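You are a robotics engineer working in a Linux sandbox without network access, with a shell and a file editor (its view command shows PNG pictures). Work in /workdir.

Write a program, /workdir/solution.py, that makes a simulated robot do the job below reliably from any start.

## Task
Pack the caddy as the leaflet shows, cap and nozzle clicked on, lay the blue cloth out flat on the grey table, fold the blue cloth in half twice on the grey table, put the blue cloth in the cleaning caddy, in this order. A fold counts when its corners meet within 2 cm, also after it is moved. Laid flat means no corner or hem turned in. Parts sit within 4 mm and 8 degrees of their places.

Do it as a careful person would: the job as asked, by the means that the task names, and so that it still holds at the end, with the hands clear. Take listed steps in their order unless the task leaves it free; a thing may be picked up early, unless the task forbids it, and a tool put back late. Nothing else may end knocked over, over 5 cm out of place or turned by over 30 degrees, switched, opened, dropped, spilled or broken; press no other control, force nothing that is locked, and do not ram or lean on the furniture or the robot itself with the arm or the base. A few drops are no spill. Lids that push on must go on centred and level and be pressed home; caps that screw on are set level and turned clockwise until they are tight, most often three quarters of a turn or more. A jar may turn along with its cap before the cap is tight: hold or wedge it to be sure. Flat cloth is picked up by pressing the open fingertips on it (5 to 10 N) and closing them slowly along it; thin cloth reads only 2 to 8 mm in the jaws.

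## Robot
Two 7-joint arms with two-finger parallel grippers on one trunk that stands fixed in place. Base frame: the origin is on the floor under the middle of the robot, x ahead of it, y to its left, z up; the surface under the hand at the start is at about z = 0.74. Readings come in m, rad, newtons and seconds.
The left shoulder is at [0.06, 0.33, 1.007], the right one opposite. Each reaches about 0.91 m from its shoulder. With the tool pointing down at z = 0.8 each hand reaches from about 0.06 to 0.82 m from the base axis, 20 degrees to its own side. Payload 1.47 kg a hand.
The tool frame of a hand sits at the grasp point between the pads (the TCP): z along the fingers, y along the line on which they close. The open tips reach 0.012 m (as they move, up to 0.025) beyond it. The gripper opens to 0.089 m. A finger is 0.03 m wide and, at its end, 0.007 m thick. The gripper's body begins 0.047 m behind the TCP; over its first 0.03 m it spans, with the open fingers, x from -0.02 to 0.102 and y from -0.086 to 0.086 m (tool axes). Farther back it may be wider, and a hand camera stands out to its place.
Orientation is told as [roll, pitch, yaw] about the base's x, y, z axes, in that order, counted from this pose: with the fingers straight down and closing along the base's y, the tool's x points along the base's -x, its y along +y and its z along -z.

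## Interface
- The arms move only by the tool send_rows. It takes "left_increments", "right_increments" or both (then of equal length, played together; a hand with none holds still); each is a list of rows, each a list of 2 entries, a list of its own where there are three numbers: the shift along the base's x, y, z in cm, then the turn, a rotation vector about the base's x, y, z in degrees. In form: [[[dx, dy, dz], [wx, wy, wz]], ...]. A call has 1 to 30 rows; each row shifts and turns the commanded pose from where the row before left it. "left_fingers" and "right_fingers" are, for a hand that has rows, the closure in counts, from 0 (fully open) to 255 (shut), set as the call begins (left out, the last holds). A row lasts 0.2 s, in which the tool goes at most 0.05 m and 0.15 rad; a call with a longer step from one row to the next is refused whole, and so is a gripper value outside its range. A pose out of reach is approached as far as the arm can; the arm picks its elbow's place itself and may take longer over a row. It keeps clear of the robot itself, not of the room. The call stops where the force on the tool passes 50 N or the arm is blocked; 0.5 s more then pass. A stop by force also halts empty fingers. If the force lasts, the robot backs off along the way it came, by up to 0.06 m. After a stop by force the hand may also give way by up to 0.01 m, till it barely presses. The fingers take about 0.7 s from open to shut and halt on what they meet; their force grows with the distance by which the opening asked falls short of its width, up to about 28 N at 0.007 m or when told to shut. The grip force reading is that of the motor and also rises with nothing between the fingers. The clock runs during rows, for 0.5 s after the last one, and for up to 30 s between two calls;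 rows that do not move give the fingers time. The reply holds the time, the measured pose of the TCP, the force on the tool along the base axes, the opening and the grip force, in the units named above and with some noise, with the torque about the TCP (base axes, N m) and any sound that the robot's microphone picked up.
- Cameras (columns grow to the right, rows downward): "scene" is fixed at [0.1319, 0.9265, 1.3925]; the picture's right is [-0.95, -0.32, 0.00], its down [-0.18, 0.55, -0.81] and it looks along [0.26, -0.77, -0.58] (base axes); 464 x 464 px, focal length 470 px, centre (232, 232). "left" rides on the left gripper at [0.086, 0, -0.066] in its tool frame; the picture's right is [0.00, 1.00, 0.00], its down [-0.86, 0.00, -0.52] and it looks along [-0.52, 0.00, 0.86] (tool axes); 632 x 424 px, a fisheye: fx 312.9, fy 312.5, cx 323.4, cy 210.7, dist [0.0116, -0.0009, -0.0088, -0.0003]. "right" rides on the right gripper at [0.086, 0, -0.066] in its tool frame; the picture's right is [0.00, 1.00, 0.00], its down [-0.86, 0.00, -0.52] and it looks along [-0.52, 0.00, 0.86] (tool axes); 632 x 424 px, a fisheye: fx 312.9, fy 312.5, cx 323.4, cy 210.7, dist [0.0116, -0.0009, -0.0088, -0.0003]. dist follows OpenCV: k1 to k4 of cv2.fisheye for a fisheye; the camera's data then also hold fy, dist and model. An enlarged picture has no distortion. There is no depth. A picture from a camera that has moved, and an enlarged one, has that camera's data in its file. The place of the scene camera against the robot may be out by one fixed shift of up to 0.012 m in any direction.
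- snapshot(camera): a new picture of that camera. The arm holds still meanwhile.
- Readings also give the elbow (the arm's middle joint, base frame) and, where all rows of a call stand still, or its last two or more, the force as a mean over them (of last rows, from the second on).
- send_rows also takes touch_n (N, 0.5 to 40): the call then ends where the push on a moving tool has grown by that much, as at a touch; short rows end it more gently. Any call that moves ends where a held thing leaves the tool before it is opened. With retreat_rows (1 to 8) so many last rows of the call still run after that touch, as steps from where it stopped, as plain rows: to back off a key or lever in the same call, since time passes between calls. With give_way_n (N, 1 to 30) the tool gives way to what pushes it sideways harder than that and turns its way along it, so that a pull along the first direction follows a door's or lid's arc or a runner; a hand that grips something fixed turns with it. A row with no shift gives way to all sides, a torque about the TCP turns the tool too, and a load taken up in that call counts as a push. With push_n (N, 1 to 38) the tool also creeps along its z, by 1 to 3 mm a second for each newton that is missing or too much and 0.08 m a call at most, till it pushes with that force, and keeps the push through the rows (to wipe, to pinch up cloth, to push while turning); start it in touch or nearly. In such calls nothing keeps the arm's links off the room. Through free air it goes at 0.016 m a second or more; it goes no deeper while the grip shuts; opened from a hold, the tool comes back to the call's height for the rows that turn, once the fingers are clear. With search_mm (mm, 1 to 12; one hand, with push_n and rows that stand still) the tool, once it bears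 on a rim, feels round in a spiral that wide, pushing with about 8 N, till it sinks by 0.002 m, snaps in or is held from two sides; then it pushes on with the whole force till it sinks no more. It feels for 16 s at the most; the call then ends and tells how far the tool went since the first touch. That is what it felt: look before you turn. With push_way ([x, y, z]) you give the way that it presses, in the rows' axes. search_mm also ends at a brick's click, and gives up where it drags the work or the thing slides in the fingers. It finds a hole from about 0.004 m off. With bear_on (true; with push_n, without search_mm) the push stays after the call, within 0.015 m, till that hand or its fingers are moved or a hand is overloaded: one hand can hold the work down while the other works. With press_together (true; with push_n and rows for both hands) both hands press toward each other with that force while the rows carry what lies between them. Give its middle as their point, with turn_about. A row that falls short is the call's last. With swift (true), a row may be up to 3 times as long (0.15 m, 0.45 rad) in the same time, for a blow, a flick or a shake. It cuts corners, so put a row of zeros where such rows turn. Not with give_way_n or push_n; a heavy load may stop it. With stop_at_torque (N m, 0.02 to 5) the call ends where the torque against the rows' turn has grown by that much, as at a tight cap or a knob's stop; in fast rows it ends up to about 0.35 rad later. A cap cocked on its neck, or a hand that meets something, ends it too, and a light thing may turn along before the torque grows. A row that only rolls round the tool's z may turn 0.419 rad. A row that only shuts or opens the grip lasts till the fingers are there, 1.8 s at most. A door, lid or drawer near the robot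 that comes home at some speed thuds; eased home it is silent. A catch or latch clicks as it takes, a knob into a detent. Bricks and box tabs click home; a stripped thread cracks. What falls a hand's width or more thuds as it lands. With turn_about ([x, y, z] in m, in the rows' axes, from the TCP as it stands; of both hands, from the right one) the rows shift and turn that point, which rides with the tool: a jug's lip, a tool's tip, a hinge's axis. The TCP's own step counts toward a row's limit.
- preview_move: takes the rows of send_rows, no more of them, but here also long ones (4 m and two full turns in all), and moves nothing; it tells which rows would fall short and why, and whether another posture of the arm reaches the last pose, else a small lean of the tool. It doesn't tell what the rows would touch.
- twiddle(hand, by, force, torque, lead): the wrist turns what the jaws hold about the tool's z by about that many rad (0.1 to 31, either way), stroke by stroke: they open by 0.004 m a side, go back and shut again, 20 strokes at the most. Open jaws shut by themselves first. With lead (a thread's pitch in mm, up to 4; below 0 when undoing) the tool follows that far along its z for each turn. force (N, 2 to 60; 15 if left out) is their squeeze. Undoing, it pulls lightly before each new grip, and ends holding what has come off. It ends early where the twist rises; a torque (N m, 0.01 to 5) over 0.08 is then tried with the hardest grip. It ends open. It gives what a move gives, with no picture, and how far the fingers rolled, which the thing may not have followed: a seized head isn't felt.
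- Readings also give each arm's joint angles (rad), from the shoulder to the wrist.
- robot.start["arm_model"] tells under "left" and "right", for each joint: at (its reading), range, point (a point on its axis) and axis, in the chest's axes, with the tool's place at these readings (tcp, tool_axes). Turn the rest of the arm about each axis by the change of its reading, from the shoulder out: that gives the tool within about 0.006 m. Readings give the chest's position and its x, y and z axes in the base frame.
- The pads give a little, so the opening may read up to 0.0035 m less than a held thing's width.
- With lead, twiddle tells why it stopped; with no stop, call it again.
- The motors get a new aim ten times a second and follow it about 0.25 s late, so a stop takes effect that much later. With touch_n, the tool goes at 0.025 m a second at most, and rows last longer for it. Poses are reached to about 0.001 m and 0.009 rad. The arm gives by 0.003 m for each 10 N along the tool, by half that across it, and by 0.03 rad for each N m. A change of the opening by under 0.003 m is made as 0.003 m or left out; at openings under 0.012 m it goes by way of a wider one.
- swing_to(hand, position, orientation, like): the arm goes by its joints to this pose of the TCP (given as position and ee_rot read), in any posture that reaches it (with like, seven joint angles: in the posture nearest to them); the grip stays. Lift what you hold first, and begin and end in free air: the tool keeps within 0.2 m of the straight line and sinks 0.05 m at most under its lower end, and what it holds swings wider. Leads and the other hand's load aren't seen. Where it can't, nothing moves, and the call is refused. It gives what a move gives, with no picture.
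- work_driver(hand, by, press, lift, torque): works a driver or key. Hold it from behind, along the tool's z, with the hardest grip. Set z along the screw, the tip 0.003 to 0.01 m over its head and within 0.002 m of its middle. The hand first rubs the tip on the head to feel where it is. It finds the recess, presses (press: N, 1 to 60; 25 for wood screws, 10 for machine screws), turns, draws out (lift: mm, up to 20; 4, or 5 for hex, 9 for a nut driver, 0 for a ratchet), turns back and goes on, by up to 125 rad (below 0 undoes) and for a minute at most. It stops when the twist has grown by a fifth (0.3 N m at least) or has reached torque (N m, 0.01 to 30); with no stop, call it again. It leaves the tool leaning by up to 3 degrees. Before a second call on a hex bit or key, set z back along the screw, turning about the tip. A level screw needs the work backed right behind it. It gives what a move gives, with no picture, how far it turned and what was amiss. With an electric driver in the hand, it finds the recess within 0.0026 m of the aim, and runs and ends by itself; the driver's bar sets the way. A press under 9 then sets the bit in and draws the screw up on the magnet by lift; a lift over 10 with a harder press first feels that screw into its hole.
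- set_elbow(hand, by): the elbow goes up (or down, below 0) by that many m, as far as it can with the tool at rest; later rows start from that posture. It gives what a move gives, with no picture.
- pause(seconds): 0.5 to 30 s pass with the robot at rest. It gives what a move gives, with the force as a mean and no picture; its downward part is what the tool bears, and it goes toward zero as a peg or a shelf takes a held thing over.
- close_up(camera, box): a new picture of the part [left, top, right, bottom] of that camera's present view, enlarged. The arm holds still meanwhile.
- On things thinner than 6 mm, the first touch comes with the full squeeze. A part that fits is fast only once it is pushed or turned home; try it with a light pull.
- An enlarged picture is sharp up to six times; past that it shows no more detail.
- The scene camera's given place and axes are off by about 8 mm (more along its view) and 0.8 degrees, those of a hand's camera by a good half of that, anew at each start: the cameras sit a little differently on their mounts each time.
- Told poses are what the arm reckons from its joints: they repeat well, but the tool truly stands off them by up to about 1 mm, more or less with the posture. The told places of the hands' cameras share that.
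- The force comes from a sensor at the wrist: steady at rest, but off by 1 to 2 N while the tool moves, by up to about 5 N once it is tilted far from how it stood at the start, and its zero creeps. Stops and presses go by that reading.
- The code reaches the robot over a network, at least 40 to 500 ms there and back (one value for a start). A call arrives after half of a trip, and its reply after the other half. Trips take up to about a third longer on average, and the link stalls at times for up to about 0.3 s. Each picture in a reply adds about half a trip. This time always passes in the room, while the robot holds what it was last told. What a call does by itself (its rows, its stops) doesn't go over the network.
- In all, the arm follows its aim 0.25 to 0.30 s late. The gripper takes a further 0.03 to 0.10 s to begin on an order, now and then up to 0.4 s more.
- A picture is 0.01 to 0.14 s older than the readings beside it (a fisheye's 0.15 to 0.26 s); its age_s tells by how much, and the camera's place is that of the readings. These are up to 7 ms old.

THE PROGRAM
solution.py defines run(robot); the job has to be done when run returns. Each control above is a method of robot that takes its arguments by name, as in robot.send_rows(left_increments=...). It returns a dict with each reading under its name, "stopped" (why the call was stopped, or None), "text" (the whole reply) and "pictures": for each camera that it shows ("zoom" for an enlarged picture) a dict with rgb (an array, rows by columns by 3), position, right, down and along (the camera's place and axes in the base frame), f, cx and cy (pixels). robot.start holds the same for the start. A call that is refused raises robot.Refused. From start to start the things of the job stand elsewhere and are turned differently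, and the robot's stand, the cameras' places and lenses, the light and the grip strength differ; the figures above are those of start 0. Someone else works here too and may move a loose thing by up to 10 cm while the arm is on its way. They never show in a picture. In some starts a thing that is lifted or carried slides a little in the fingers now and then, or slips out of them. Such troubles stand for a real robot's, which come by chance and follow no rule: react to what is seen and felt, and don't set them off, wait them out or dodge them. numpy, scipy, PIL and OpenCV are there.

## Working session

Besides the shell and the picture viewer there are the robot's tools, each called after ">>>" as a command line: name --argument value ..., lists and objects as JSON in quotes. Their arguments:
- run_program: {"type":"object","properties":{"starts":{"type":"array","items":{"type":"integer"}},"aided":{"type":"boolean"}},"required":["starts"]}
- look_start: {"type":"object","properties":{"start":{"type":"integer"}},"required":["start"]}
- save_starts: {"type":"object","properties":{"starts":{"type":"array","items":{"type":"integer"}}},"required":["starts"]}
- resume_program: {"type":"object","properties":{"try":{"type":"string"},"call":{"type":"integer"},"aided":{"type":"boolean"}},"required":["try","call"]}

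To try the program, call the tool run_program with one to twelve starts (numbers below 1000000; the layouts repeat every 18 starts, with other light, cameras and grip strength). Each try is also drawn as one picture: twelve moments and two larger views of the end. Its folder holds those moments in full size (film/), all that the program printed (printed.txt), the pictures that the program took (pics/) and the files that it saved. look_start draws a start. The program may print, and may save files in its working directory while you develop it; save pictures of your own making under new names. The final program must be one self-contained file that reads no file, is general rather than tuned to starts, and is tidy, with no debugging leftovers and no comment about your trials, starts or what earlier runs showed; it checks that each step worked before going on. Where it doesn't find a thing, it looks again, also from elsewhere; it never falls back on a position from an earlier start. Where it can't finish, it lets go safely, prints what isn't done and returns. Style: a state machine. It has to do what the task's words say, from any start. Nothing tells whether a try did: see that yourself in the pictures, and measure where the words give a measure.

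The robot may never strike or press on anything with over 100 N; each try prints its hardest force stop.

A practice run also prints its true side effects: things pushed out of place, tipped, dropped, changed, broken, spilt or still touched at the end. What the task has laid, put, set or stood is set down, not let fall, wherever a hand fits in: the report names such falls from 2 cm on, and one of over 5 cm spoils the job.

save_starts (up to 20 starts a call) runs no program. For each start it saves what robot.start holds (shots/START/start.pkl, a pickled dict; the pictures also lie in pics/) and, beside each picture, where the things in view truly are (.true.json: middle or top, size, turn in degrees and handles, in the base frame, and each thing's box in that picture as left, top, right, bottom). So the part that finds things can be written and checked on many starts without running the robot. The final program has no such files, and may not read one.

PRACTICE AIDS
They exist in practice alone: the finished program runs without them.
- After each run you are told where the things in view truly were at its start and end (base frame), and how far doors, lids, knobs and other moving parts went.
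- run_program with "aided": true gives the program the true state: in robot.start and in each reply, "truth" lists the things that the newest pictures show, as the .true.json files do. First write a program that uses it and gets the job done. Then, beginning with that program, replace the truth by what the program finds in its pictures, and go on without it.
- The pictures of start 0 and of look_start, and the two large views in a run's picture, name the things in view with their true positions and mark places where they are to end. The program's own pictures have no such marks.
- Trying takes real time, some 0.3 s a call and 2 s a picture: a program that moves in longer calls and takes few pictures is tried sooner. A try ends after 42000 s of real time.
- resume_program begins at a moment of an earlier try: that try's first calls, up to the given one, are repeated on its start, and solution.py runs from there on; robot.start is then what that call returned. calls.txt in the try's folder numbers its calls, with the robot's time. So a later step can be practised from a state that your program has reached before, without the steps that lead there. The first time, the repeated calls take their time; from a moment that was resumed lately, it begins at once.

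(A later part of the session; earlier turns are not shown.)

```bash
cd /workdir; cat src/f_cloth.py
```

```text
# ---------------------------------------------------------------- the cloth

CLOTH_SIDE, CLOTH_LEVEL = 0.347, TABLE + 0.002


@dataclass
class Corner:
    """A corner of the cloth's outline: the two edges that leave it, clockwise and counter-clockwise round the cloth,
    how far they run straight, and how much it looks like a corner of the hem that lies flat."""
    point: np.ndarray
    edges: np.ndarray
    runs: np.ndarray
    score: float

    @property
    def outward(self):
        return -unit(self.edges.sum(0))

    def hem(self, direction):
        """Of its two edges the one that runs most nearly that way, and that edge's outward normal."""
        along = self.edges[(self.edges @ direction).argmax()]
        return along, np.cross(along, UP) * np.sign(np.cross(along, UP) @ self.outward)


def fit_line(points):
    """A point on the best line through the points, and its direction from the first to the last."""
    middle = points.mean(0)
    along = np.linalg.svd(points - middle, full_matrices=False)[2][0]
    return middle, along if along @ (points[-1] - points[0]) > 0 else -along


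def meeting_point(first, second):
    (a, along_a), (b, along_b) = first, second
    return a + along_a * np.cross(b - a, along_b)[2] / (np.cross(along_a, along_b)[2] or 1e-9)


class Outline:
    """The cloth's outline in a picture, laid on the table: counter-clockwise, a point to the millimetre."""

    def __init__(self, view, level=CLOTH_LEVEL):
        self.view = view
        blue = cv2.morphologyEx(np.uint8(view.coloured("blue") & ~view.fingers), cv2.MORPH_OPEN, np.ones((3, 3)))
        contours = cv2.findContours(blue, cv2.RETR_EXTERNAL, cv2.CHAIN_APPROX_NONE)[0]
        pixels = max(contours, key=cv2.contourArea, default=np.zeros((1, 1, 2), int))[:, 0]
        unseen = cv2.dilate(np.uint8(np.pad(view.fingers, 1, constant_values=True)), np.ones((9, 9)))[1:-1, 1:-1]
        points = np.c_[view.on_level(gaussian_filter1d(np.float64(pixels), 1.5, axis=0, mode="wrap"), level),
                       unseen[pixels[:, 1], pixels[:, 0]]]
        area = cv2.contourArea(np.float32(points[:, :2]), oriented=True)
        points = np.r_[points, points[:1]][::1 if area > 0 else -1]
        walked = np.r_[0, np.cumsum(np.minimum(np.linalg.norm(np.diff(points[:, :2], axis=0), axis=1), 0.01))]
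        points = np.column_stack([np.interp(np.arange(0, walked[-1] + 1e-9, 0.001), walked, column) for column in points.T])
        self.points, self.seen, self.area = points[:, :3], points[:, 3] < 0.5, abs(area)

    def stretch(self, start, first, last):
        """The points from so many millimetres along the outline to so many, either way."""
        steps = (start + np.arange(first, last, np.sign(last - first))) % len(self.points)
        return self.points[steps][self.seen[steps]]

    def corner_at(self, index, near=4, far=22):
        sides = [self.stretch(index, way * near, way * far) for way in (-1, 1)]
        if min(len(side) for side in sides) < 0.4 * (far - near):
            return None
        lines = [fit_line(side) for side in sides]
        point, edges = meeting_point(*lines), np.array([along for _, along in lines])
        runs = []
        for way, along in zip((-1, 1), edges):
            away = self.stretch(index, way * near, way * 120) - point
            astray = np.abs(np.cross(away, along)[:, 2]) > 0.0012 + 0.08 * (away @ along)
            runs.append(away[np.r_[astray, True].argmax() - 1] @ along * ~astray[0])
        blunt = np.linalg.norm(self.points[index] - point) - 2 * self.view.grain(point)
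        shares = np.array(list(product(np.linspace(0.004, 0.03, 6), repeat=2)))
        shade = self.view.sample(self.view.rgb[..., 2], point + shares[shares.sum(1) < 0.045] @ edges)
        self.debug = (np.degrees(angle(*edges)), 1000 * blunt, np.nanstd(shade) / np.nanmean(shade), np.nanmean(shade))
        score = (1 - abs(angle(*edges) - np.pi / 2) / 0.6 - max(blunt, 0) / 0.004 - 4 * np.nanstd(shade) / np.nanmean(shade)
                 - np.clip(1 - np.array(runs) / 0.045, 0, 1).sum())
        corner = Corner(point, edges, np.array(runs), score)
        corner.debug = self.debug
        return corner

    @cached_property
    def corners(self):
        """The places where the outline turns by about a right angle, the best first."""
        before, after = (unit(way * (np.roll(self.points, -9 * way, 0) - self.points)) for way in (-1, 1))
        turning = np.arctan2(np.cross(before, after)[:, 2], (before * after).sum(1)) * self.seen
        peaks = np.flatnonzero((turning > 0.75) & (turning == maximum_filter1d(turning, 21, mode="wrap")))
        found = [self.corner_at(index) for index in peaks]
        return sorted((corner for corner in found if corner and corner.score > -2), key=lambda corner: -corner.score)

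    def index_of(self, point):
        return int(np.linalg.norm(self.points - point, axis=1).argmin())

    def corner_near(self, point, outward, within):
        """The best corner near that point which faces about that way."""
        near = [corner for corner in self.corners
                if np.linalg.norm((corner.point - point)[:2]) < within and angle(corner.outward, outward) < 0.7]
        return max(near, key=lambda corner: corner.score - 25 * np.linalg.norm((corner.point - point)[:2]), default=None)

    def square_corner(self, expected, within):
        """Where two straight sides would meet near the expected corner, whether or not its tip is curled."""
        near = np.linalg.norm(self.points - expected.point, axis=1) < within + 0.03
        corner = self.corner_at(int(np.where(near, self.points @ expected.outward, -9).argmax()), 20, 60) if near.any() else None
        fits = corner and np.linalg.norm(corner.point - expected.point) < within and abs(corner.edges[0] @ corner.edges[1]) < 0.3
        return corner if fits else None

    @cached_property
    def quad(self):
        """The outline taken as four straight sides, if it is all in view."""
        if self.area < 0.01 or self.seen.mean() < 0.9:
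            return None
        box = cv2.boxPoints(cv2.minAreaRect(np.float32(self.points[:, :2])))
        ends = np.sort([(self.points[:, :2] @ way).argmax() for way in box - box.mean(0)])
        lengths = (np.roll(ends, -1) - ends) % len(self.points)
        sides = [self.stretch(end, 3, max(length - 3, 4)) for end, length in zip(ends, lengths)]
        if min(len(side) for side in sides) < 60:
            return None
        lines = [fit_line(side[len(side) // 8:-len(side) // 8]) for side in sides]
        points = np.array([meeting_point(lines[i - 1], lines[i]) for i in range(4)])
        dents = [np.cross(along, side - middle)[:, 2].max() for side, (middle, along) in zip(sides, lines)]
        return Quad(points, self.points[ends], np.array(dents))


@dataclass
class Quad:
    """Four sides, counter-clockwise: where they meet, the outline's tips there, and how far each is dented."""
    points: np.ndarray
    tips: np.ndarray
    dents: np.ndarray

    @property
    def centre(self):
        return self.points.mean(0)

    @property
    def lengths(self):
        return np.linalg.norm(np.roll(self.points, -1, 0) - self.points, axis=1)

    def corner(self, direction):
        """The corner that lies most nearly that way from the middle."""
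        i = int((unit(self.points - self.centre) @ direction).argmax())
        return Corner(self.points[i], unit(self.points[[i - 1, (i + 1) % 4]] - self.points[i]), np.zeros(2), 1.0)

    def normal(self, direction):
        """The outward normal of the side that faces most nearly that way."""
        normals = unit(np.cross(np.roll(self.points, -1, 0) - self.points, UP))
        return normals[(normals @ direction).argmax()]

    def measures(self, long, short, within):
        expected = np.array([long, short] * 2)
        return min(np.abs(self.lengths - sides).max() for sides in (expected, expected[::-1])) < within

    @property
    def is_flat(self):
        return self.measures(CLOTH_SIDE, CLOTH_SIDE, 0.016) and self.dents.max() < 0.011


# ---------------------------------------------------------------- how to handle the cloth

HANG, LOW = 1.12, TABLE + 0.0275
LAYING = [(-0.2335, HANG), (-0.2235, 1.085), (-0.1735, 1.045), (0.0915, 0.82), (0.1315, 0.804)]
HALVING = [(0, HANG + 0.005), (0, HANG - 0.002), (-0.01, 1.085), (-0.06, 1.045), (-0.2, 0.915), (-0.16, 0.885),
           (-0.12, 0.845)]
TAKE_FROM_SIDE, TAKE_APART = 0.014, 0.127
STOWING = [(-0.16, 1.04), (-0.16, 1.0), (-0.13, 0.975), (-0.07, 0.94), (0.088, 0.825), (0.118, 0.8)]


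@dataclass
class Hem:
    """A hem stretched between the hands: a point that its middle passes over, the direction to the left hand,
    its outward normal, and half the distance between the hands."""
    middle: np.ndarray
    line: np.ndarray
    out: np.ndarray
    half: float = 0.157

    def routes(self, stations):
        """Both hands' poses, cameras inward, at stations given as (distance outward, height)."""
        def pose(side, along, z):
            p = at_height(self.middle + side * self.half * self.line + along * self.out, z)
            reaching = np.clip(2.5 * (np.hypot(p[0], p[1] - 0.33 * side) - 0.6) + z - HANG, 0, 0.4)
            return p, turn([0, -reaching, 0]) @ tool_axes(azimuth_of(-side * self.line))

        return {hand: [pose(side, *station) for station in stations] for hand, side in SIDE.items()}

    def border(self, first, last):
        """Points round the ground that the cloth covers between two stations."""
        points = box_points((first, last), (-CLOTH_SIDE / 2, CLOTH_SIDE / 2), (0, 0), 0.02)
        return self.middle + points @ [self.out, self.line, UP]


def pinch_pose(point, along, out, gap=0.04, outside=0.005, camera=1):
    """Fingers astride the hem that leaves a corner that way, the outer one on the table."""
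    return at_height(point + 0.018 * along - (gap / 2 - outside) * out, LOW), tool_axes(azimuth_of(camera * along))


def by_tip(tip, R, gap, side):
    """The tool's place when the end of the pad on that side is at the tip."""
    return tip - tip_length(gap) * R[:, 2] - gap / 2 * R[:, 1] * np.sign(R[:, 1] @ side)


def side_by_side(corner, end, open_side):
    """For each hand, its place on the end of a strip and its camera's direction, away from the other hand."""
    first = "left" if open_side[1] > 0 else "right"
    return {first: (corner - TAKE_FROM_SIDE * open_side, open_side),
            other(first): (corner - (TAKE_FROM_SIDE + TAKE_APART) * open_side, -open_side)}


class ClothPlanner:
    """Chooses where on the table the cloth is handled, and from which side."""

    def __init__(self, body, room):
        self.arms, self.room = body.arms, room
        heights = room.heights(with_cloth=False)
        self.obstacles = Obstacles(heights)
        bare = np.uint8((heights < TABLE + 0.004) & (GRID[..., 0] < FAR_EDGE - 0.05))
        self.free = CELL * (cv2.distanceTransform(bare, cv2.DIST_L2, 5) - cv2.distanceTransform(1 - bare, cv2.DIST_L2, 5))

    def ease(self, options, gap=0.05, apart=0.0):
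        """For each option, a route for each hand in it: the joints' slack, less where a hand comes too near something
        or the arms too near each other; below zero it can't be done."""
        fingers, rest = hand_shape(0.0, gap)
        eases, spines = [], []
        for hand in options[0]:
            p, R = (np.array(column) for column in zip(*(pose for option in options for pose in option[hand])))
            q = self.arms[hand].postures(p, R)
            clear = np.minimum(self.obstacles.clearance(p + 0.004 * UP, R, fingers, 0.0025),
                               self.obstacles.clearance(p, R, rest, 0.008))
            ease = np.where(clear > 0, np.minimum(self.arms[hand].slack(q), 0.3), -0.5).reshape(len(options), -1)
            wraps = (np.abs(np.diff(q[:, 6].reshape(ease.shape), axis=1)) > np.pi).any(1)
            eases.append(np.where(wraps, -0.5, ease.min(1)))
            spines.append(self.arms[hand].spine(q))
        if len(spines) == 2:
            distances = np.linalg.norm(spines[0][:, :, None] - spines[1][:, None], axis=-1)
            eases.append(8 * (distances.reshape(len(options), -1).min(1) - apart))
        return np.min(eases, axis=0)

    def room_for(self, points):
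        return float(look_up(self.free, points).min())

    def flat_place(self, way):
        """Where to lay the cloth, away from the robot (1) or towards it (-1), and how much room it has there."""
        hems = [Hem(np.array([x, y, TABLE]), heading(yaw + np.pi / 2), way * heading(yaw)) for x, y, yaw in
                product(np.arange(0.43, 0.545, 0.01), np.arange(-0.13, 0.17, 0.005), np.radians(range(-24, 25, 6)))]
        rooms = np.array([self.room_for(hem.border(-0.19, 0.18)) for hem in hems])
        merits = np.minimum(rooms, 0.035) - [0.08 * abs(hem.middle[0] - 0.46) + 0.03 * abs(hem.middle[1])
                                             + 0.015 * abs(hem.line[0]) for hem in hems]
        best = np.argsort(-merits)[:60]
        eases = self.ease([hems[i].routes(LAYING[::2] + [(0.185, 0.804)]) for i in best])
        i = best[np.argmax(merits[best] + 0.04 * eases - (eases < 0.03))]
        return hems[i], rooms[i]

    def strip_place(self, near):
        """Where the open side of the once folded cloth is to lie, so that the hands can then work side by side."""
        hems = []
        for x, y, turned in product(np.arange(0.41, 0.48, 0.015), near[1] + np.arange(-0.12, 0.091, 0.015),
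                                    np.radians(range(66, 85, 3))):
            out = -heading(turned)
            hems.append(Hem(np.array([x, y, TABLE]) + CLOTH_SIDE / 4 * out, heading(turned + np.pi / 2), out))
        rooms = np.array([self.room_for(hem.border(-0.2, 0.02)) for hem in hems])
        best = np.argsort(-np.minimum(rooms, 0.03), kind="stable")[:max((rooms > 0.02).sum(), 30)]
        hems, rooms = [hems[i] for i in best], rooms[best]
        halving = self.ease([hem.routes(HALVING[::2] + [(0.01, 0.81)]) for hem in hems], apart=0.15)
        quartering = self.ease([{hand: [(at_height(place + along * hem.line, z), tool_axes(azimuth_of(camera)))
                                        for along, z in ((-0.16, LOW), (0, 0.89), (0.19, LOW + 0.01))]
                                 for hand, (place, camera) in side_by_side(hem.middle, hem.line, hem.out).items()}
                                for hem in hems])
        merits = np.minimum(halving, quartering) + 8 * np.minimum(rooms, 0.03)
        return hems[merits.argmax()]
```

```bash
cd /workdir; cat src/h_fold.py
```

```text
# ---------------------------------------------------------------- folding the cloth

class Folder(Packer):
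    """The states that lay the cloth flat, fold it twice and put it in the caddy."""

    def __init__(self, robot):
        super().__init__(robot)
        self.hem = self.quad = self.grips = None
        self.cloth_centre, self.misleading, self.done = np.array([0.44, 0.0, TABLE]), [], []

    def after_packing(self):
        self.done.append("pack the caddy")
        if self.room.cloth.any():
            self.cloth_centre = GRID[self.room.cloth].mean(0)
        return self.find_corners

    def go(self, routes, step=Body.STEP, gap=None, **options):
        gaps = None if gap is None else dict.fromkeys(routes, gap)
        return self.body.follow(self.body.through(routes, step), gaps, **options)

    def shift(self, hands, shifts, step=Body.STEP, gap=None, **options):
        """Moves the hands through places that are given from where each of them is."""
        return self.go({hand: [(self.body.at(hand) + shift, None) for shift in shifts] for hand in hands}, step, gap, **options)

    def holds_cloth(self, hands):
        return all(self.body.gap(hand) > 0.0008 for hand in hands)

    def planner(self):
        return ClothPlanner(self.body, self.room)

    def outline(self, hand, point, radius):
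        return Outline(self.cameras.look(hand, point + radius * SPOKES, 0.0))

    def note_cloth(self, outline):
        """Takes the cloth's place from an outline, and tells whether that is where it was expected."""
        before = self.cloth_centre
        if outline.area > 0.005:
            self.cloth_centre = at_height(outline.points.mean(0), TABLE)
            self.room.cloth = paint(np.zeros(GRID.shape[:2], np.float32), outline.points, 1) > 0
        return outline.area > 0.005 and np.linalg.norm(self.cloth_centre - before) < 0.06

    def look_at_folded(self, radius):
        """The cloth's four sides as seen from straight above; the other hand meanwhile looks where the caddy is."""
        for _ in range(3):
            x, y, _ = self.cloth_centre
            caddy = self.room.slabs[CADDY].centre
            self.travel({"left": overhead(x, y, 0.99 + radius, 20), "right": overhead(caddy[0], min(caddy[1], y - 0.33))},
                        gaps=dict.fromkeys(HANDS, FULL_GAP))
            outline = self.outline("left", self.cloth_centre, radius)
            if outline.seen.mean() < 0.9:
                outline = Outline(self.cameras.look("left"))
            if self.note_cloth(outline):
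                break
        self.see_slab(CADDY, self.cameras.look("right"))
        return outline.quad

    def hover(self, poses, gap=FULL_GAP):
        return self.travel({hand: (at_height(p, 0.86), R) for hand, (p, R) in poses.items()}, gaps=dict.fromkeys(poses, gap))

    def see_corner(self, hand, corner, within=0.025):
        return self.outline(hand, corner.point, within + 0.045).corner_near(corner.point, corner.outward, within)

    def find_corners(self):
        """Looks at the crumpled cloth from both sides, and picks two corners that seem to share a hem."""
        self.attempt("find two corners of the cloth", 12)
        x, y, _ = self.cloth_centre
        self.room.cloth_top = TABLE + 0.075
        self.travel({hand: overhead(x, y + 0.15 * side, 1.14, 22) for hand, side in SIDE.items()},
                    gaps=dict.fromkeys(HANDS, FULL_GAP))
        wide = {hand: self.cameras.look(hand) for hand in HANDS}
        self.see_slab(CADDY, wide["right"])
        self.see_slab(BOARD, wide["left"])
        whole = max((Outline(view) for view in wide.values()), key=lambda outline: outline.area)
        if not self.note_cloth(whole):
            return self.find_corners if whole.area > 0.005 else self.find_cloth
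        planner = self.planner()
        places = {way: planner.flat_place(way) for way in (1, -1)}
        if places[1][1] < 0.006 and self.attempts["make room for the cloth"] < 1:
            return self.widen_gap
        outlines = {hand: Outline(self.cameras.look(hand, whole.points[::10], 0.02)) for hand in HANDS}
        pairs = [(self.pair_merit(outlines, left, right, way), way, {"left": left, "right": right})
                 for left, right, way in product(*(outlines[hand].corners[:7] for hand in HANDS), places)]
        for merit, way, corners in sorted(pairs, key=lambda pair: -pair[0])[:8]:
            grips = {hand: (corner, corner.edges[int(SIDE[hand] * way < 0)]) for hand, corner in corners.items()}
            hang = replace(places[way][0], half=0.135).routes(LAYING[:1])
            routes = {hand: [pinch_pose(corner.point, *corner.hem(along))] + hang[hand] for hand, (corner, along) in grips.items()}
            if merit > -1.5 and planner.ease([routes], 0.04, 0.12)[0] > 0.02:
                self.hem, self.grips = places[way][0], grips
                return self.lay_out
        self.grips = {hand: outline.corners for hand, outline in outlines.items()}
        return self.drag_cloth

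    def pair_merit(self, outlines, left, right, way):
        """How likely two corners are the ends of one hem that runs round the far (1) or the near side (-1)."""
        outline = outlines["left"]
        hem = way * (outline.index_of(left.point) - outline.index_of(right.point)) % len(outline.points) / 1000
        apart = left.point - right.point
        if np.linalg.norm(apart) < 0.14 or not 0.16 < hem < 0.45 or apart[1] < 0.03:
            return -9.0
        tried = sum(np.linalg.norm(corner.point - point) < 0.015 for corner in (left, right) for point in self.misleading)
        return left.score + right.score - 12 * max(abs(hem - 0.31) - 0.045, 0) - 0.5 * (way < 0) - 0.5 * tried

    def find_cloth(self):
        x, y = LOOKOUTS[self.attempt("find the cloth", 6) % len(LOOKOUTS)]
        self.note_cloth(Outline(self.look_down_on(x, y)))
        return self.find_corners

    def widen_gap(self):
        """Pushes the end of the board that is in the cloth's way a little aside."""
        self.attempt("make room for the cloth", 1)
        board = self.room.slabs[BOARD]
        x, y, _ = board.own(min(self.room.slabs[CADDY].place(CADDY.outline), key=lambda corner: -corner[1]))
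        ends = [board.place([0, along, 0]) for along in (0.11, -0.11)]
        self.push_board(np.sign(x), (0.11, -0.11)[int(np.argmin([end[1] for end in ends]))], 0.012 + 0.05)
        return self.find_corners

    def push_board(self, side, along, distance):
        """Pushes against one of the board's long sides with the shut fingers of the left hand."""
        board, arm = self.room.slabs[BOARD], self.body.arms["left"]
        p, push = at_height(board.place([side * 0.056, along, 0]), TABLE + 0.032), -side * heading(board.yaw)
        R = max((tool_axes(board.yaw + flip * np.pi / 2) for flip in (1, -1)), key=lambda R: arm.slack(arm.posture(p, R)))
        self.park("right")
        self.travel({"left": (p + 0.035 * UP, R)}, gaps={"left": 0})
        if not self.body.move("left", p, R, step=0.005, touch_n=4)["stopped"]:
            self.body.move("left", p + distance * push, R, step=0.005, touch_n=15)
        self.shift(["left"], [-0.008 * push, 0.06 * UP - 0.008 * push])

    def pinch(self, grips):
        """Pinches the hem beside each of these corners after a close look; gives the corners that are then held."""
        held = {}
        for gap, outside in ((0.04, 0.005), (0.05, 0.01), (0.06, 0.01)):
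            todo = {hand: grip for hand, grip in grips.items() if hand not in held}
            if not todo:
                break
            self.hover({hand: pinch_pose(corner.point, *corner.hem(along)) for hand, (corner, along) in todo.items()})
            seen = {hand: self.see_corner(hand, corner, 0.04 if gap > 0.04 else 0.025) for hand, (corner, _) in todo.items()}
            if None in seen.values():
                self.misleading += [todo[hand][0].point for hand in todo if seen[hand] is None]
                break
            grips = grips | {hand: (seen[hand], along) for hand, (_, along) in todo.items()}
            poses = {hand: pinch_pose(seen[hand].point, *seen[hand].hem(todo[hand][1]), gap, outside) for hand in todo}
            self.go({hand: [(p + 0.06 * UP, R), (p + 0.03 * UP, R), (p + 0.008 * UP, R)] for hand, (p, R) in poses.items()},
                    0.02, gap)
            self.go({hand: [pose] * 3 for hand, pose in poses.items()}, push_n=7)
            self.shift(todo, [0.0005 * UP] * 2, gap=0)
            held |= {hand: seen[hand] for hand in todo if self.holds_cloth([hand])}
            missed = [hand for hand in todo if hand not in held]
            if missed:
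                self.shift(missed, [0.02 * UP, 0.06 * UP], 0.02)
        return held

    def let_cloth_go(self, hands, out):
        """Opens while moving outward, so that the pinched pleat unrolls."""
        self.shift(hands, [0.05 * out, 0.05 * out + 0.03 * UP], 0.025, 0.05)

    def lay_out(self):
        """Lifts the cloth by two corners till it hangs free, and draws it out over the table."""
        self.attempt("lay the cloth flat", 7)
        held = self.pinch(self.grips)
        if len(held) < 2:
            self.misleading += [corner.point for hand, (corner, _) in self.grips.items() if hand not in held]
            self.shift(HANDS, [np.zeros(3), 0.01 * UP, 0.05 * UP], 0.02, 0.04)
            return self.find_corners
        hang = replace(self.hem, half=0.135).routes(LAYING[:1])
        self.go({hand: [(self.body.at(hand) + 0.05 * UP, None)] + hang[hand] for hand in HANDS})
        self.go(replace(self.hem, half=0.175).routes(LAYING[:1]), touch_n=2)
        return self.draw_out

    def draw_out(self):
        self.hem.half = np.linalg.norm(self.body.at("left") - self.body.at("right")) / 2 - 0.002
        self.go(self.hem.routes(LAYING), 0.035)
        self.let_cloth_go(HANDS, self.hem.out)
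        self.cloth_centre, self.misleading = self.hem.middle, []
        return self.check_flat

    def drag_cloth(self):
        """Drags the cloth a little way by one corner, so that others come to light or come free."""
        self.attempt("bring out two corners of the cloth", 4)
        planner, choices = self.planner(), []
        for hand, corners in self.grips.items():
            for corner, edge, way in product(corners[:4], (0, 1), SPOKES[::2]):
                p, R = pinch_pose(corner.point, *corner.hem(corner.edges[edge]))
                end = at_height(p + 0.2 * way, 0.8)
                ease = planner.ease([{hand: [(p, R), (at_height(p, 0.86), R), (end + 0.05 * way, R)]}], 0.04)[0]
                room = min(planner.room_for(np.linspace(p, end, 5)[2:] + 0.03 * way), end[0] - NEAR_EDGE - 0.03, 0.06)
                merit = (corner.score + 12 * room + 2 * np.linalg.norm(end - self.cloth_centre) - 9 * (ease < 0.03)
                         - 0.5 * sum(np.linalg.norm(corner.point - point) < 0.015 for point in self.misleading))
                choices.append((merit, hand, corner, corner.edges[edge], way))
        if not choices or max(choice[0] for choice in choices) < -4:
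            raise GiveUp("found no corner of the cloth to take")
        _, hand, corner, along, way = max(choices, key=lambda choice: choice[0])
        self.park(other(hand))
        if self.pinch({hand: (corner, along)}):
            self.shift([hand], [0.03 * UP, 0.06 * way + 0.09 * UP, 0.14 * way + 0.06 * UP, 0.2 * way + 0.025 * UP], 0.025)
            self.let_cloth_go([hand], 0.6 * corner.hem(along)[1])
            self.cloth_centre, self.misleading = self.cloth_centre + 0.08 * way, []
        else:
            self.misleading.append(corner.point)
        return self.find_corners

    def check_flat(self):
        self.quad = self.look_at_folded(0.24)
        if self.quad is None or not self.quad.is_flat:
            return self.find_corners
        self.room.cloth_top = TABLE + 0.03
        self.done = self.done[:1] + ["lay the cloth flat"]
        return self.first_fold

    def first_fold(self):
        """Lifts the cloth by its near hem and lays half of it down, turned so that the hands can later take an end."""
        self.attempt("fold the cloth", 4)
        out = self.quad.normal(-heading(0))
        line, planner = np.cross(out, UP), self.planner()
        self.hem = planner.strip_place(self.quad.centre)
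        corners = {hand: self.quad.corner(out + side * line) for hand, side in SIDE.items()}
        far = [self.quad.corner(side * line - out).point for side in SIDE.values()]
        self.shear = (corners["left"].point + corners["right"].point - far[0] - far[1]) @ unit(far[0] - far[1]) / 2
        held = self.pinch({hand: (corners[hand], -side * line) for hand, side in SIDE.items()})
        if len(held) < 2:
            self.shift(HANDS, [np.zeros(3), 0.01 * UP, 0.05 * UP], 0.02, 0.04)
            return self.check_flat
        self.hem.half = np.linalg.norm(self.body.at("left") - self.body.at("right")) / 2
        lifted = Hem(self.quad.centre, line, out, self.hem.half)
        routes = {hand: [(self.body.at(hand) + 0.03 * UP, None)] + route
                  for hand, route in lifted.routes([(0.07, 1.0), (0.04, HANG + 0.01)]).items()}
        start, swing = lifted.middle + 0.04 * out, np.arcsin(np.cross(line, self.hem.line)[2])
        swing = swing if line @ self.hem.line > 0 else np.sign(swing) * np.pi - swing
        for share in np.linspace(0, 1, 7)[1:]:
            R = turn(share * swing * UP)
            turned = Hem(start + share * (self.hem.middle - start), R @ line, R @ out, self.hem.half)
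            routes = {hand: routes[hand] + route for hand, route in turned.routes([(0, HANG + 0.01 - 0.005 * share)]).items()}
        self.go(routes, 0.035)
        self.body.still(HANDS, 2)
        self.go(self.hem.routes(HALVING[1:]), 0.03)
        return self.close_first_fold

    def close_first_fold(self):
        """Looks where the lower corners lie and brings the held ones down on them, sharing out the cloth's skew."""
        hem, targets = self.hem, {}
        for hand, side in SIDE.items():
            expected = Corner(hem.middle + side * CLOTH_SIDE / 2 * hem.line, np.array([-hem.out, -side * hem.line]), np.zeros(2), 0)
            seen = self.outline(hand, expected.point, 0.09).square_corner(expected, 0.05) or expected
            targets[hand] = seen.point + self.shear / 2 * (hem.line + side * hem.out)
        line = unit(at_height(targets["left"] - targets["right"], 0))
        self.hem = Hem((targets["left"] + targets["right"]) / 2, line, np.cross(line, UP) * np.sign(np.cross(line, UP) @ hem.out), hem.half)
        self.go(self.hem.routes([(-0.057, 0.825), (-0.045, 0.81)]), 0.02)
        self.let_cloth_go(HANDS, self.hem.out)
        self.cloth_centre = self.hem.middle - CLOTH_SIDE / 4 * self.hem.out
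        return self.check_first_fold

    def check_first_fold(self):
        self.quad = self.look_at_folded(0.22)
        if self.quad is None or not self.quad.measures(CLOTH_SIDE, CLOTH_SIDE / 2, 0.025):
            return self.find_corners
        self.done = self.done[:2] + ["fold the cloth once"]
        return self.second_fold

    def second_fold(self):
        """Ploughs up both layers at the end where the lower one stands out, and turns that end over."""
        self.attempt("fold the cloth again", 5)
        end = self.quad.normal(-np.copysign(1, self.shear) * self.hem.line)
        open_side, gap = self.quad.normal(self.hem.out), 0.048
        corner, target = self.quad.corner(open_side + 2 * end), self.quad.corner(open_side - 2 * end)
        across = np.cross(end, UP) * np.sign(np.cross(end, UP) @ open_side)
        lean = turn(np.radians(4) * np.cross(UP, end))

        def plough_poses(point):
            tips = {hand: (at_height(place + 0.005 * end, TABLE + 0.0003), lean @ tool_axes(azimuth_of(camera)))
                    for hand, (place, camera) in side_by_side(point, end, across).items()}
            return {hand: (by_tip(tip, R, gap, end), R) for hand, (tip, R) in tips.items()}

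        poses = plough_poses(corner.point)
        first = next(iter(poses))
        self.hover({hand: (p + (0.02 if hand == first else 0.1) * R[:, 0], R) for hand, (p, R) in poses.items()})
        seen = self.see_corner(first, corner)
        if seen is None:
            return self.check_first_fold
        poses = plough_poses(corner.point + end * ((seen.point - corner.point) @ end) * 0)
        self.go({hand: [(p + 0.07 * UP, R), (p + 0.012 * UP, R), (p + 0.003 * UP, R)] for hand, (p, R) in poses.items()}, 0.025, gap)
        if not all(self.body.is_at(hand, p + 0.003 * UP, R, 0.006) for hand, (p, R) in poses.items()):
            self.shift(HANDS, [0.08 * UP])
            return self.check_first_fold
        self.go({hand: [(p - 0.001 * UP, R)] * 3 for hand, (p, R) in poses.items()}, push_n=5)
        for share in (2 / 3, 1 / 3):
            self.shift(HANDS, [-gap / 6 * end], gap=share * gap, push_n=5)
        self.shift(HANDS, [-0.005 * end + 0.001 * UP] * 2, gap=0)
        if not self.holds_cloth(HANDS):
            self.shift(HANDS, [np.zeros(3), 0.02 * end + 0.01 * UP, 0.02 * end + 0.06 * UP], 0.02, 0.03)
            return self.check_first_fold
        self.grips = (first, corner, target, end, across)
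        return self.close_second_fold

    def close_second_fold(self):
        first, corner, target, end, across = self.grips
        beside = (self.body.at(first) - corner.point) @ across

        def way_to(point):
            return at_height(point + 0.047 * end + beside * across - self.body.at(first), 0)

        way = way_to(target.point)
        self.shift(HANDS, [share * way + z * UP for share, z in ((0.02, 0.02), (0.2, 0.09), (0.5, 0.12), (0.8, 0.075))], 0.025)
        target = self.see_corner(first, target, 0.03) or target
        self.lay_flap(way_to(target.point), end)
        self.cloth_centre = target.point + CLOTH_SIDE / 4 * (end - across)
        self.stack_side, self.open_side = unit(across - end), across
        return self.check_second_fold

    def lay_flap(self, way, end):
        way = way + (0.781 - self.body.at("left")[2]) * UP
        self.shift(HANDS, [way + 0.012 * end + 0.015 * UP, way], 0.02)
        self.shift(HANDS, [-0.065 * end, -0.07 * end + 0.03 * UP], 0.02, 0.03)
        self.go({hand: [(self.body.at(hand) + 0.06 * self.body.pose(hand)[1][:, 0] + 0.07 * UP, None)] for hand in HANDS})

    def check_second_fold(self):
        self.quad = self.look_at_folded(0.15)
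        if self.quad is None or not self.quad.measures(CLOTH_SIDE / 2, CLOTH_SIDE / 2, 0.025):
            return self.find_corners
        self.done = self.done[:3] + ["fold the cloth twice"]
        return self.take_folded

    def stowing(self, corner):
        """The poses that take the folded cloth by its open corner and draw it into the tray, corner first."""
        caddy, options = self.room.slabs[CADDY], []
        tray, p = caddy.place(CADDY.pockets[0].mean(0)), at_height(corner.point - 0.021 * corner.outward, TABLE + tip_length(0.07))
        for camera, x, y in product((1, -1), repeat=3):
            way = unit(caddy.place([x, y, 0]) - caddy.centre)
            R, turned = tool_axes(azimuth_of(camera * corner.outward)), tool_axes(azimuth_of(camera * way))
            route = [(p, R), (at_height(p - 0.12 * corner.outward, STOWING[0][1]), R)]
            options.append(({"right": route + [(at_height(tray + along * way, z), turned) for along, z in STOWING]}, way, y))
        eases = self.planner().ease([routes for routes, _, _ in options], 0.06)
        routes, way, _ = options[int(np.argmax(eases + [0.1 * (y > 0) for _, _, y in options] * (eases > 0.05)))]
        return routes["right"], way

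    def take_folded(self):
        """Pinches all four corners together from both sides."""
        self.attempt("pick up the folded cloth", 4)
        corner = self.quad.corner(self.stack_side)
        self.travel({"left": overhead(*LOOKOUTS[0])})
        self.hover({"right": self.stowing(corner)[0][0]})
        seen = self.see_corner("right", corner)
        if seen is None:
            return self.check_second_fold
        route, way = self.stowing(corner)
        p, R = route[0]
        self.go({"right": [(p + 0.06 * UP, R), (p + 0.012 * UP, R), (p + 0.003 * UP, R)]}, 0.025, 0.07)
        self.go({"right": [(p - 0.001 * UP, R)] * 3}, push_n=5)
        self.body.still(["right"], 2, {"right": 0.008}, push_n=5)
        self.go({"right": [(p + 0.03 * UP, R), (at_height(p - 0.08 * corner.outward, 0.91), R), route[1]]}, 0.03)
        self.grips = (route[2:], way)
        return self.stow_folded

    def stow_folded(self):
        route, way = self.grips
        self.body.follow({"right": self.body.rows_along("right", self.body.way_round("right", *route[0]), 0.035)})
        self.go({"right": route}, 0.025)
        self.shift(["right"], [0.01 * way, 0.01 * way + 0.03 * UP, 0.01 * way + 0.08 * UP], 0.025, 0.06)
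        self.cloth_centre = self.room.slabs[CADDY].place(CADDY.pockets[0].mean(0))
        return self.check_stowed

    def check_stowed(self):
        route, way = self.grips
        self.outline("right", route[-1][0], 0.07)
        p = at_height(route[-1][0] - 0.007 * way, 0.777)
        self.go({"right": [(p + 0.045 * UP, None), (p, None), (p, None), (p + 0.1 * UP, None)]}, 0.02, 0)
        self.travel({"right": overhead(*self.cloth_centre[:2], 1.08, 20)}, gaps={"right": FULL_GAP})
        self.outline("right", self.cloth_centre, 0.17)
        self.done.append("put the cloth in the caddy")
        return self.finish

    def finish(self):
        for hand in HANDS:
            self.park(hand)
```

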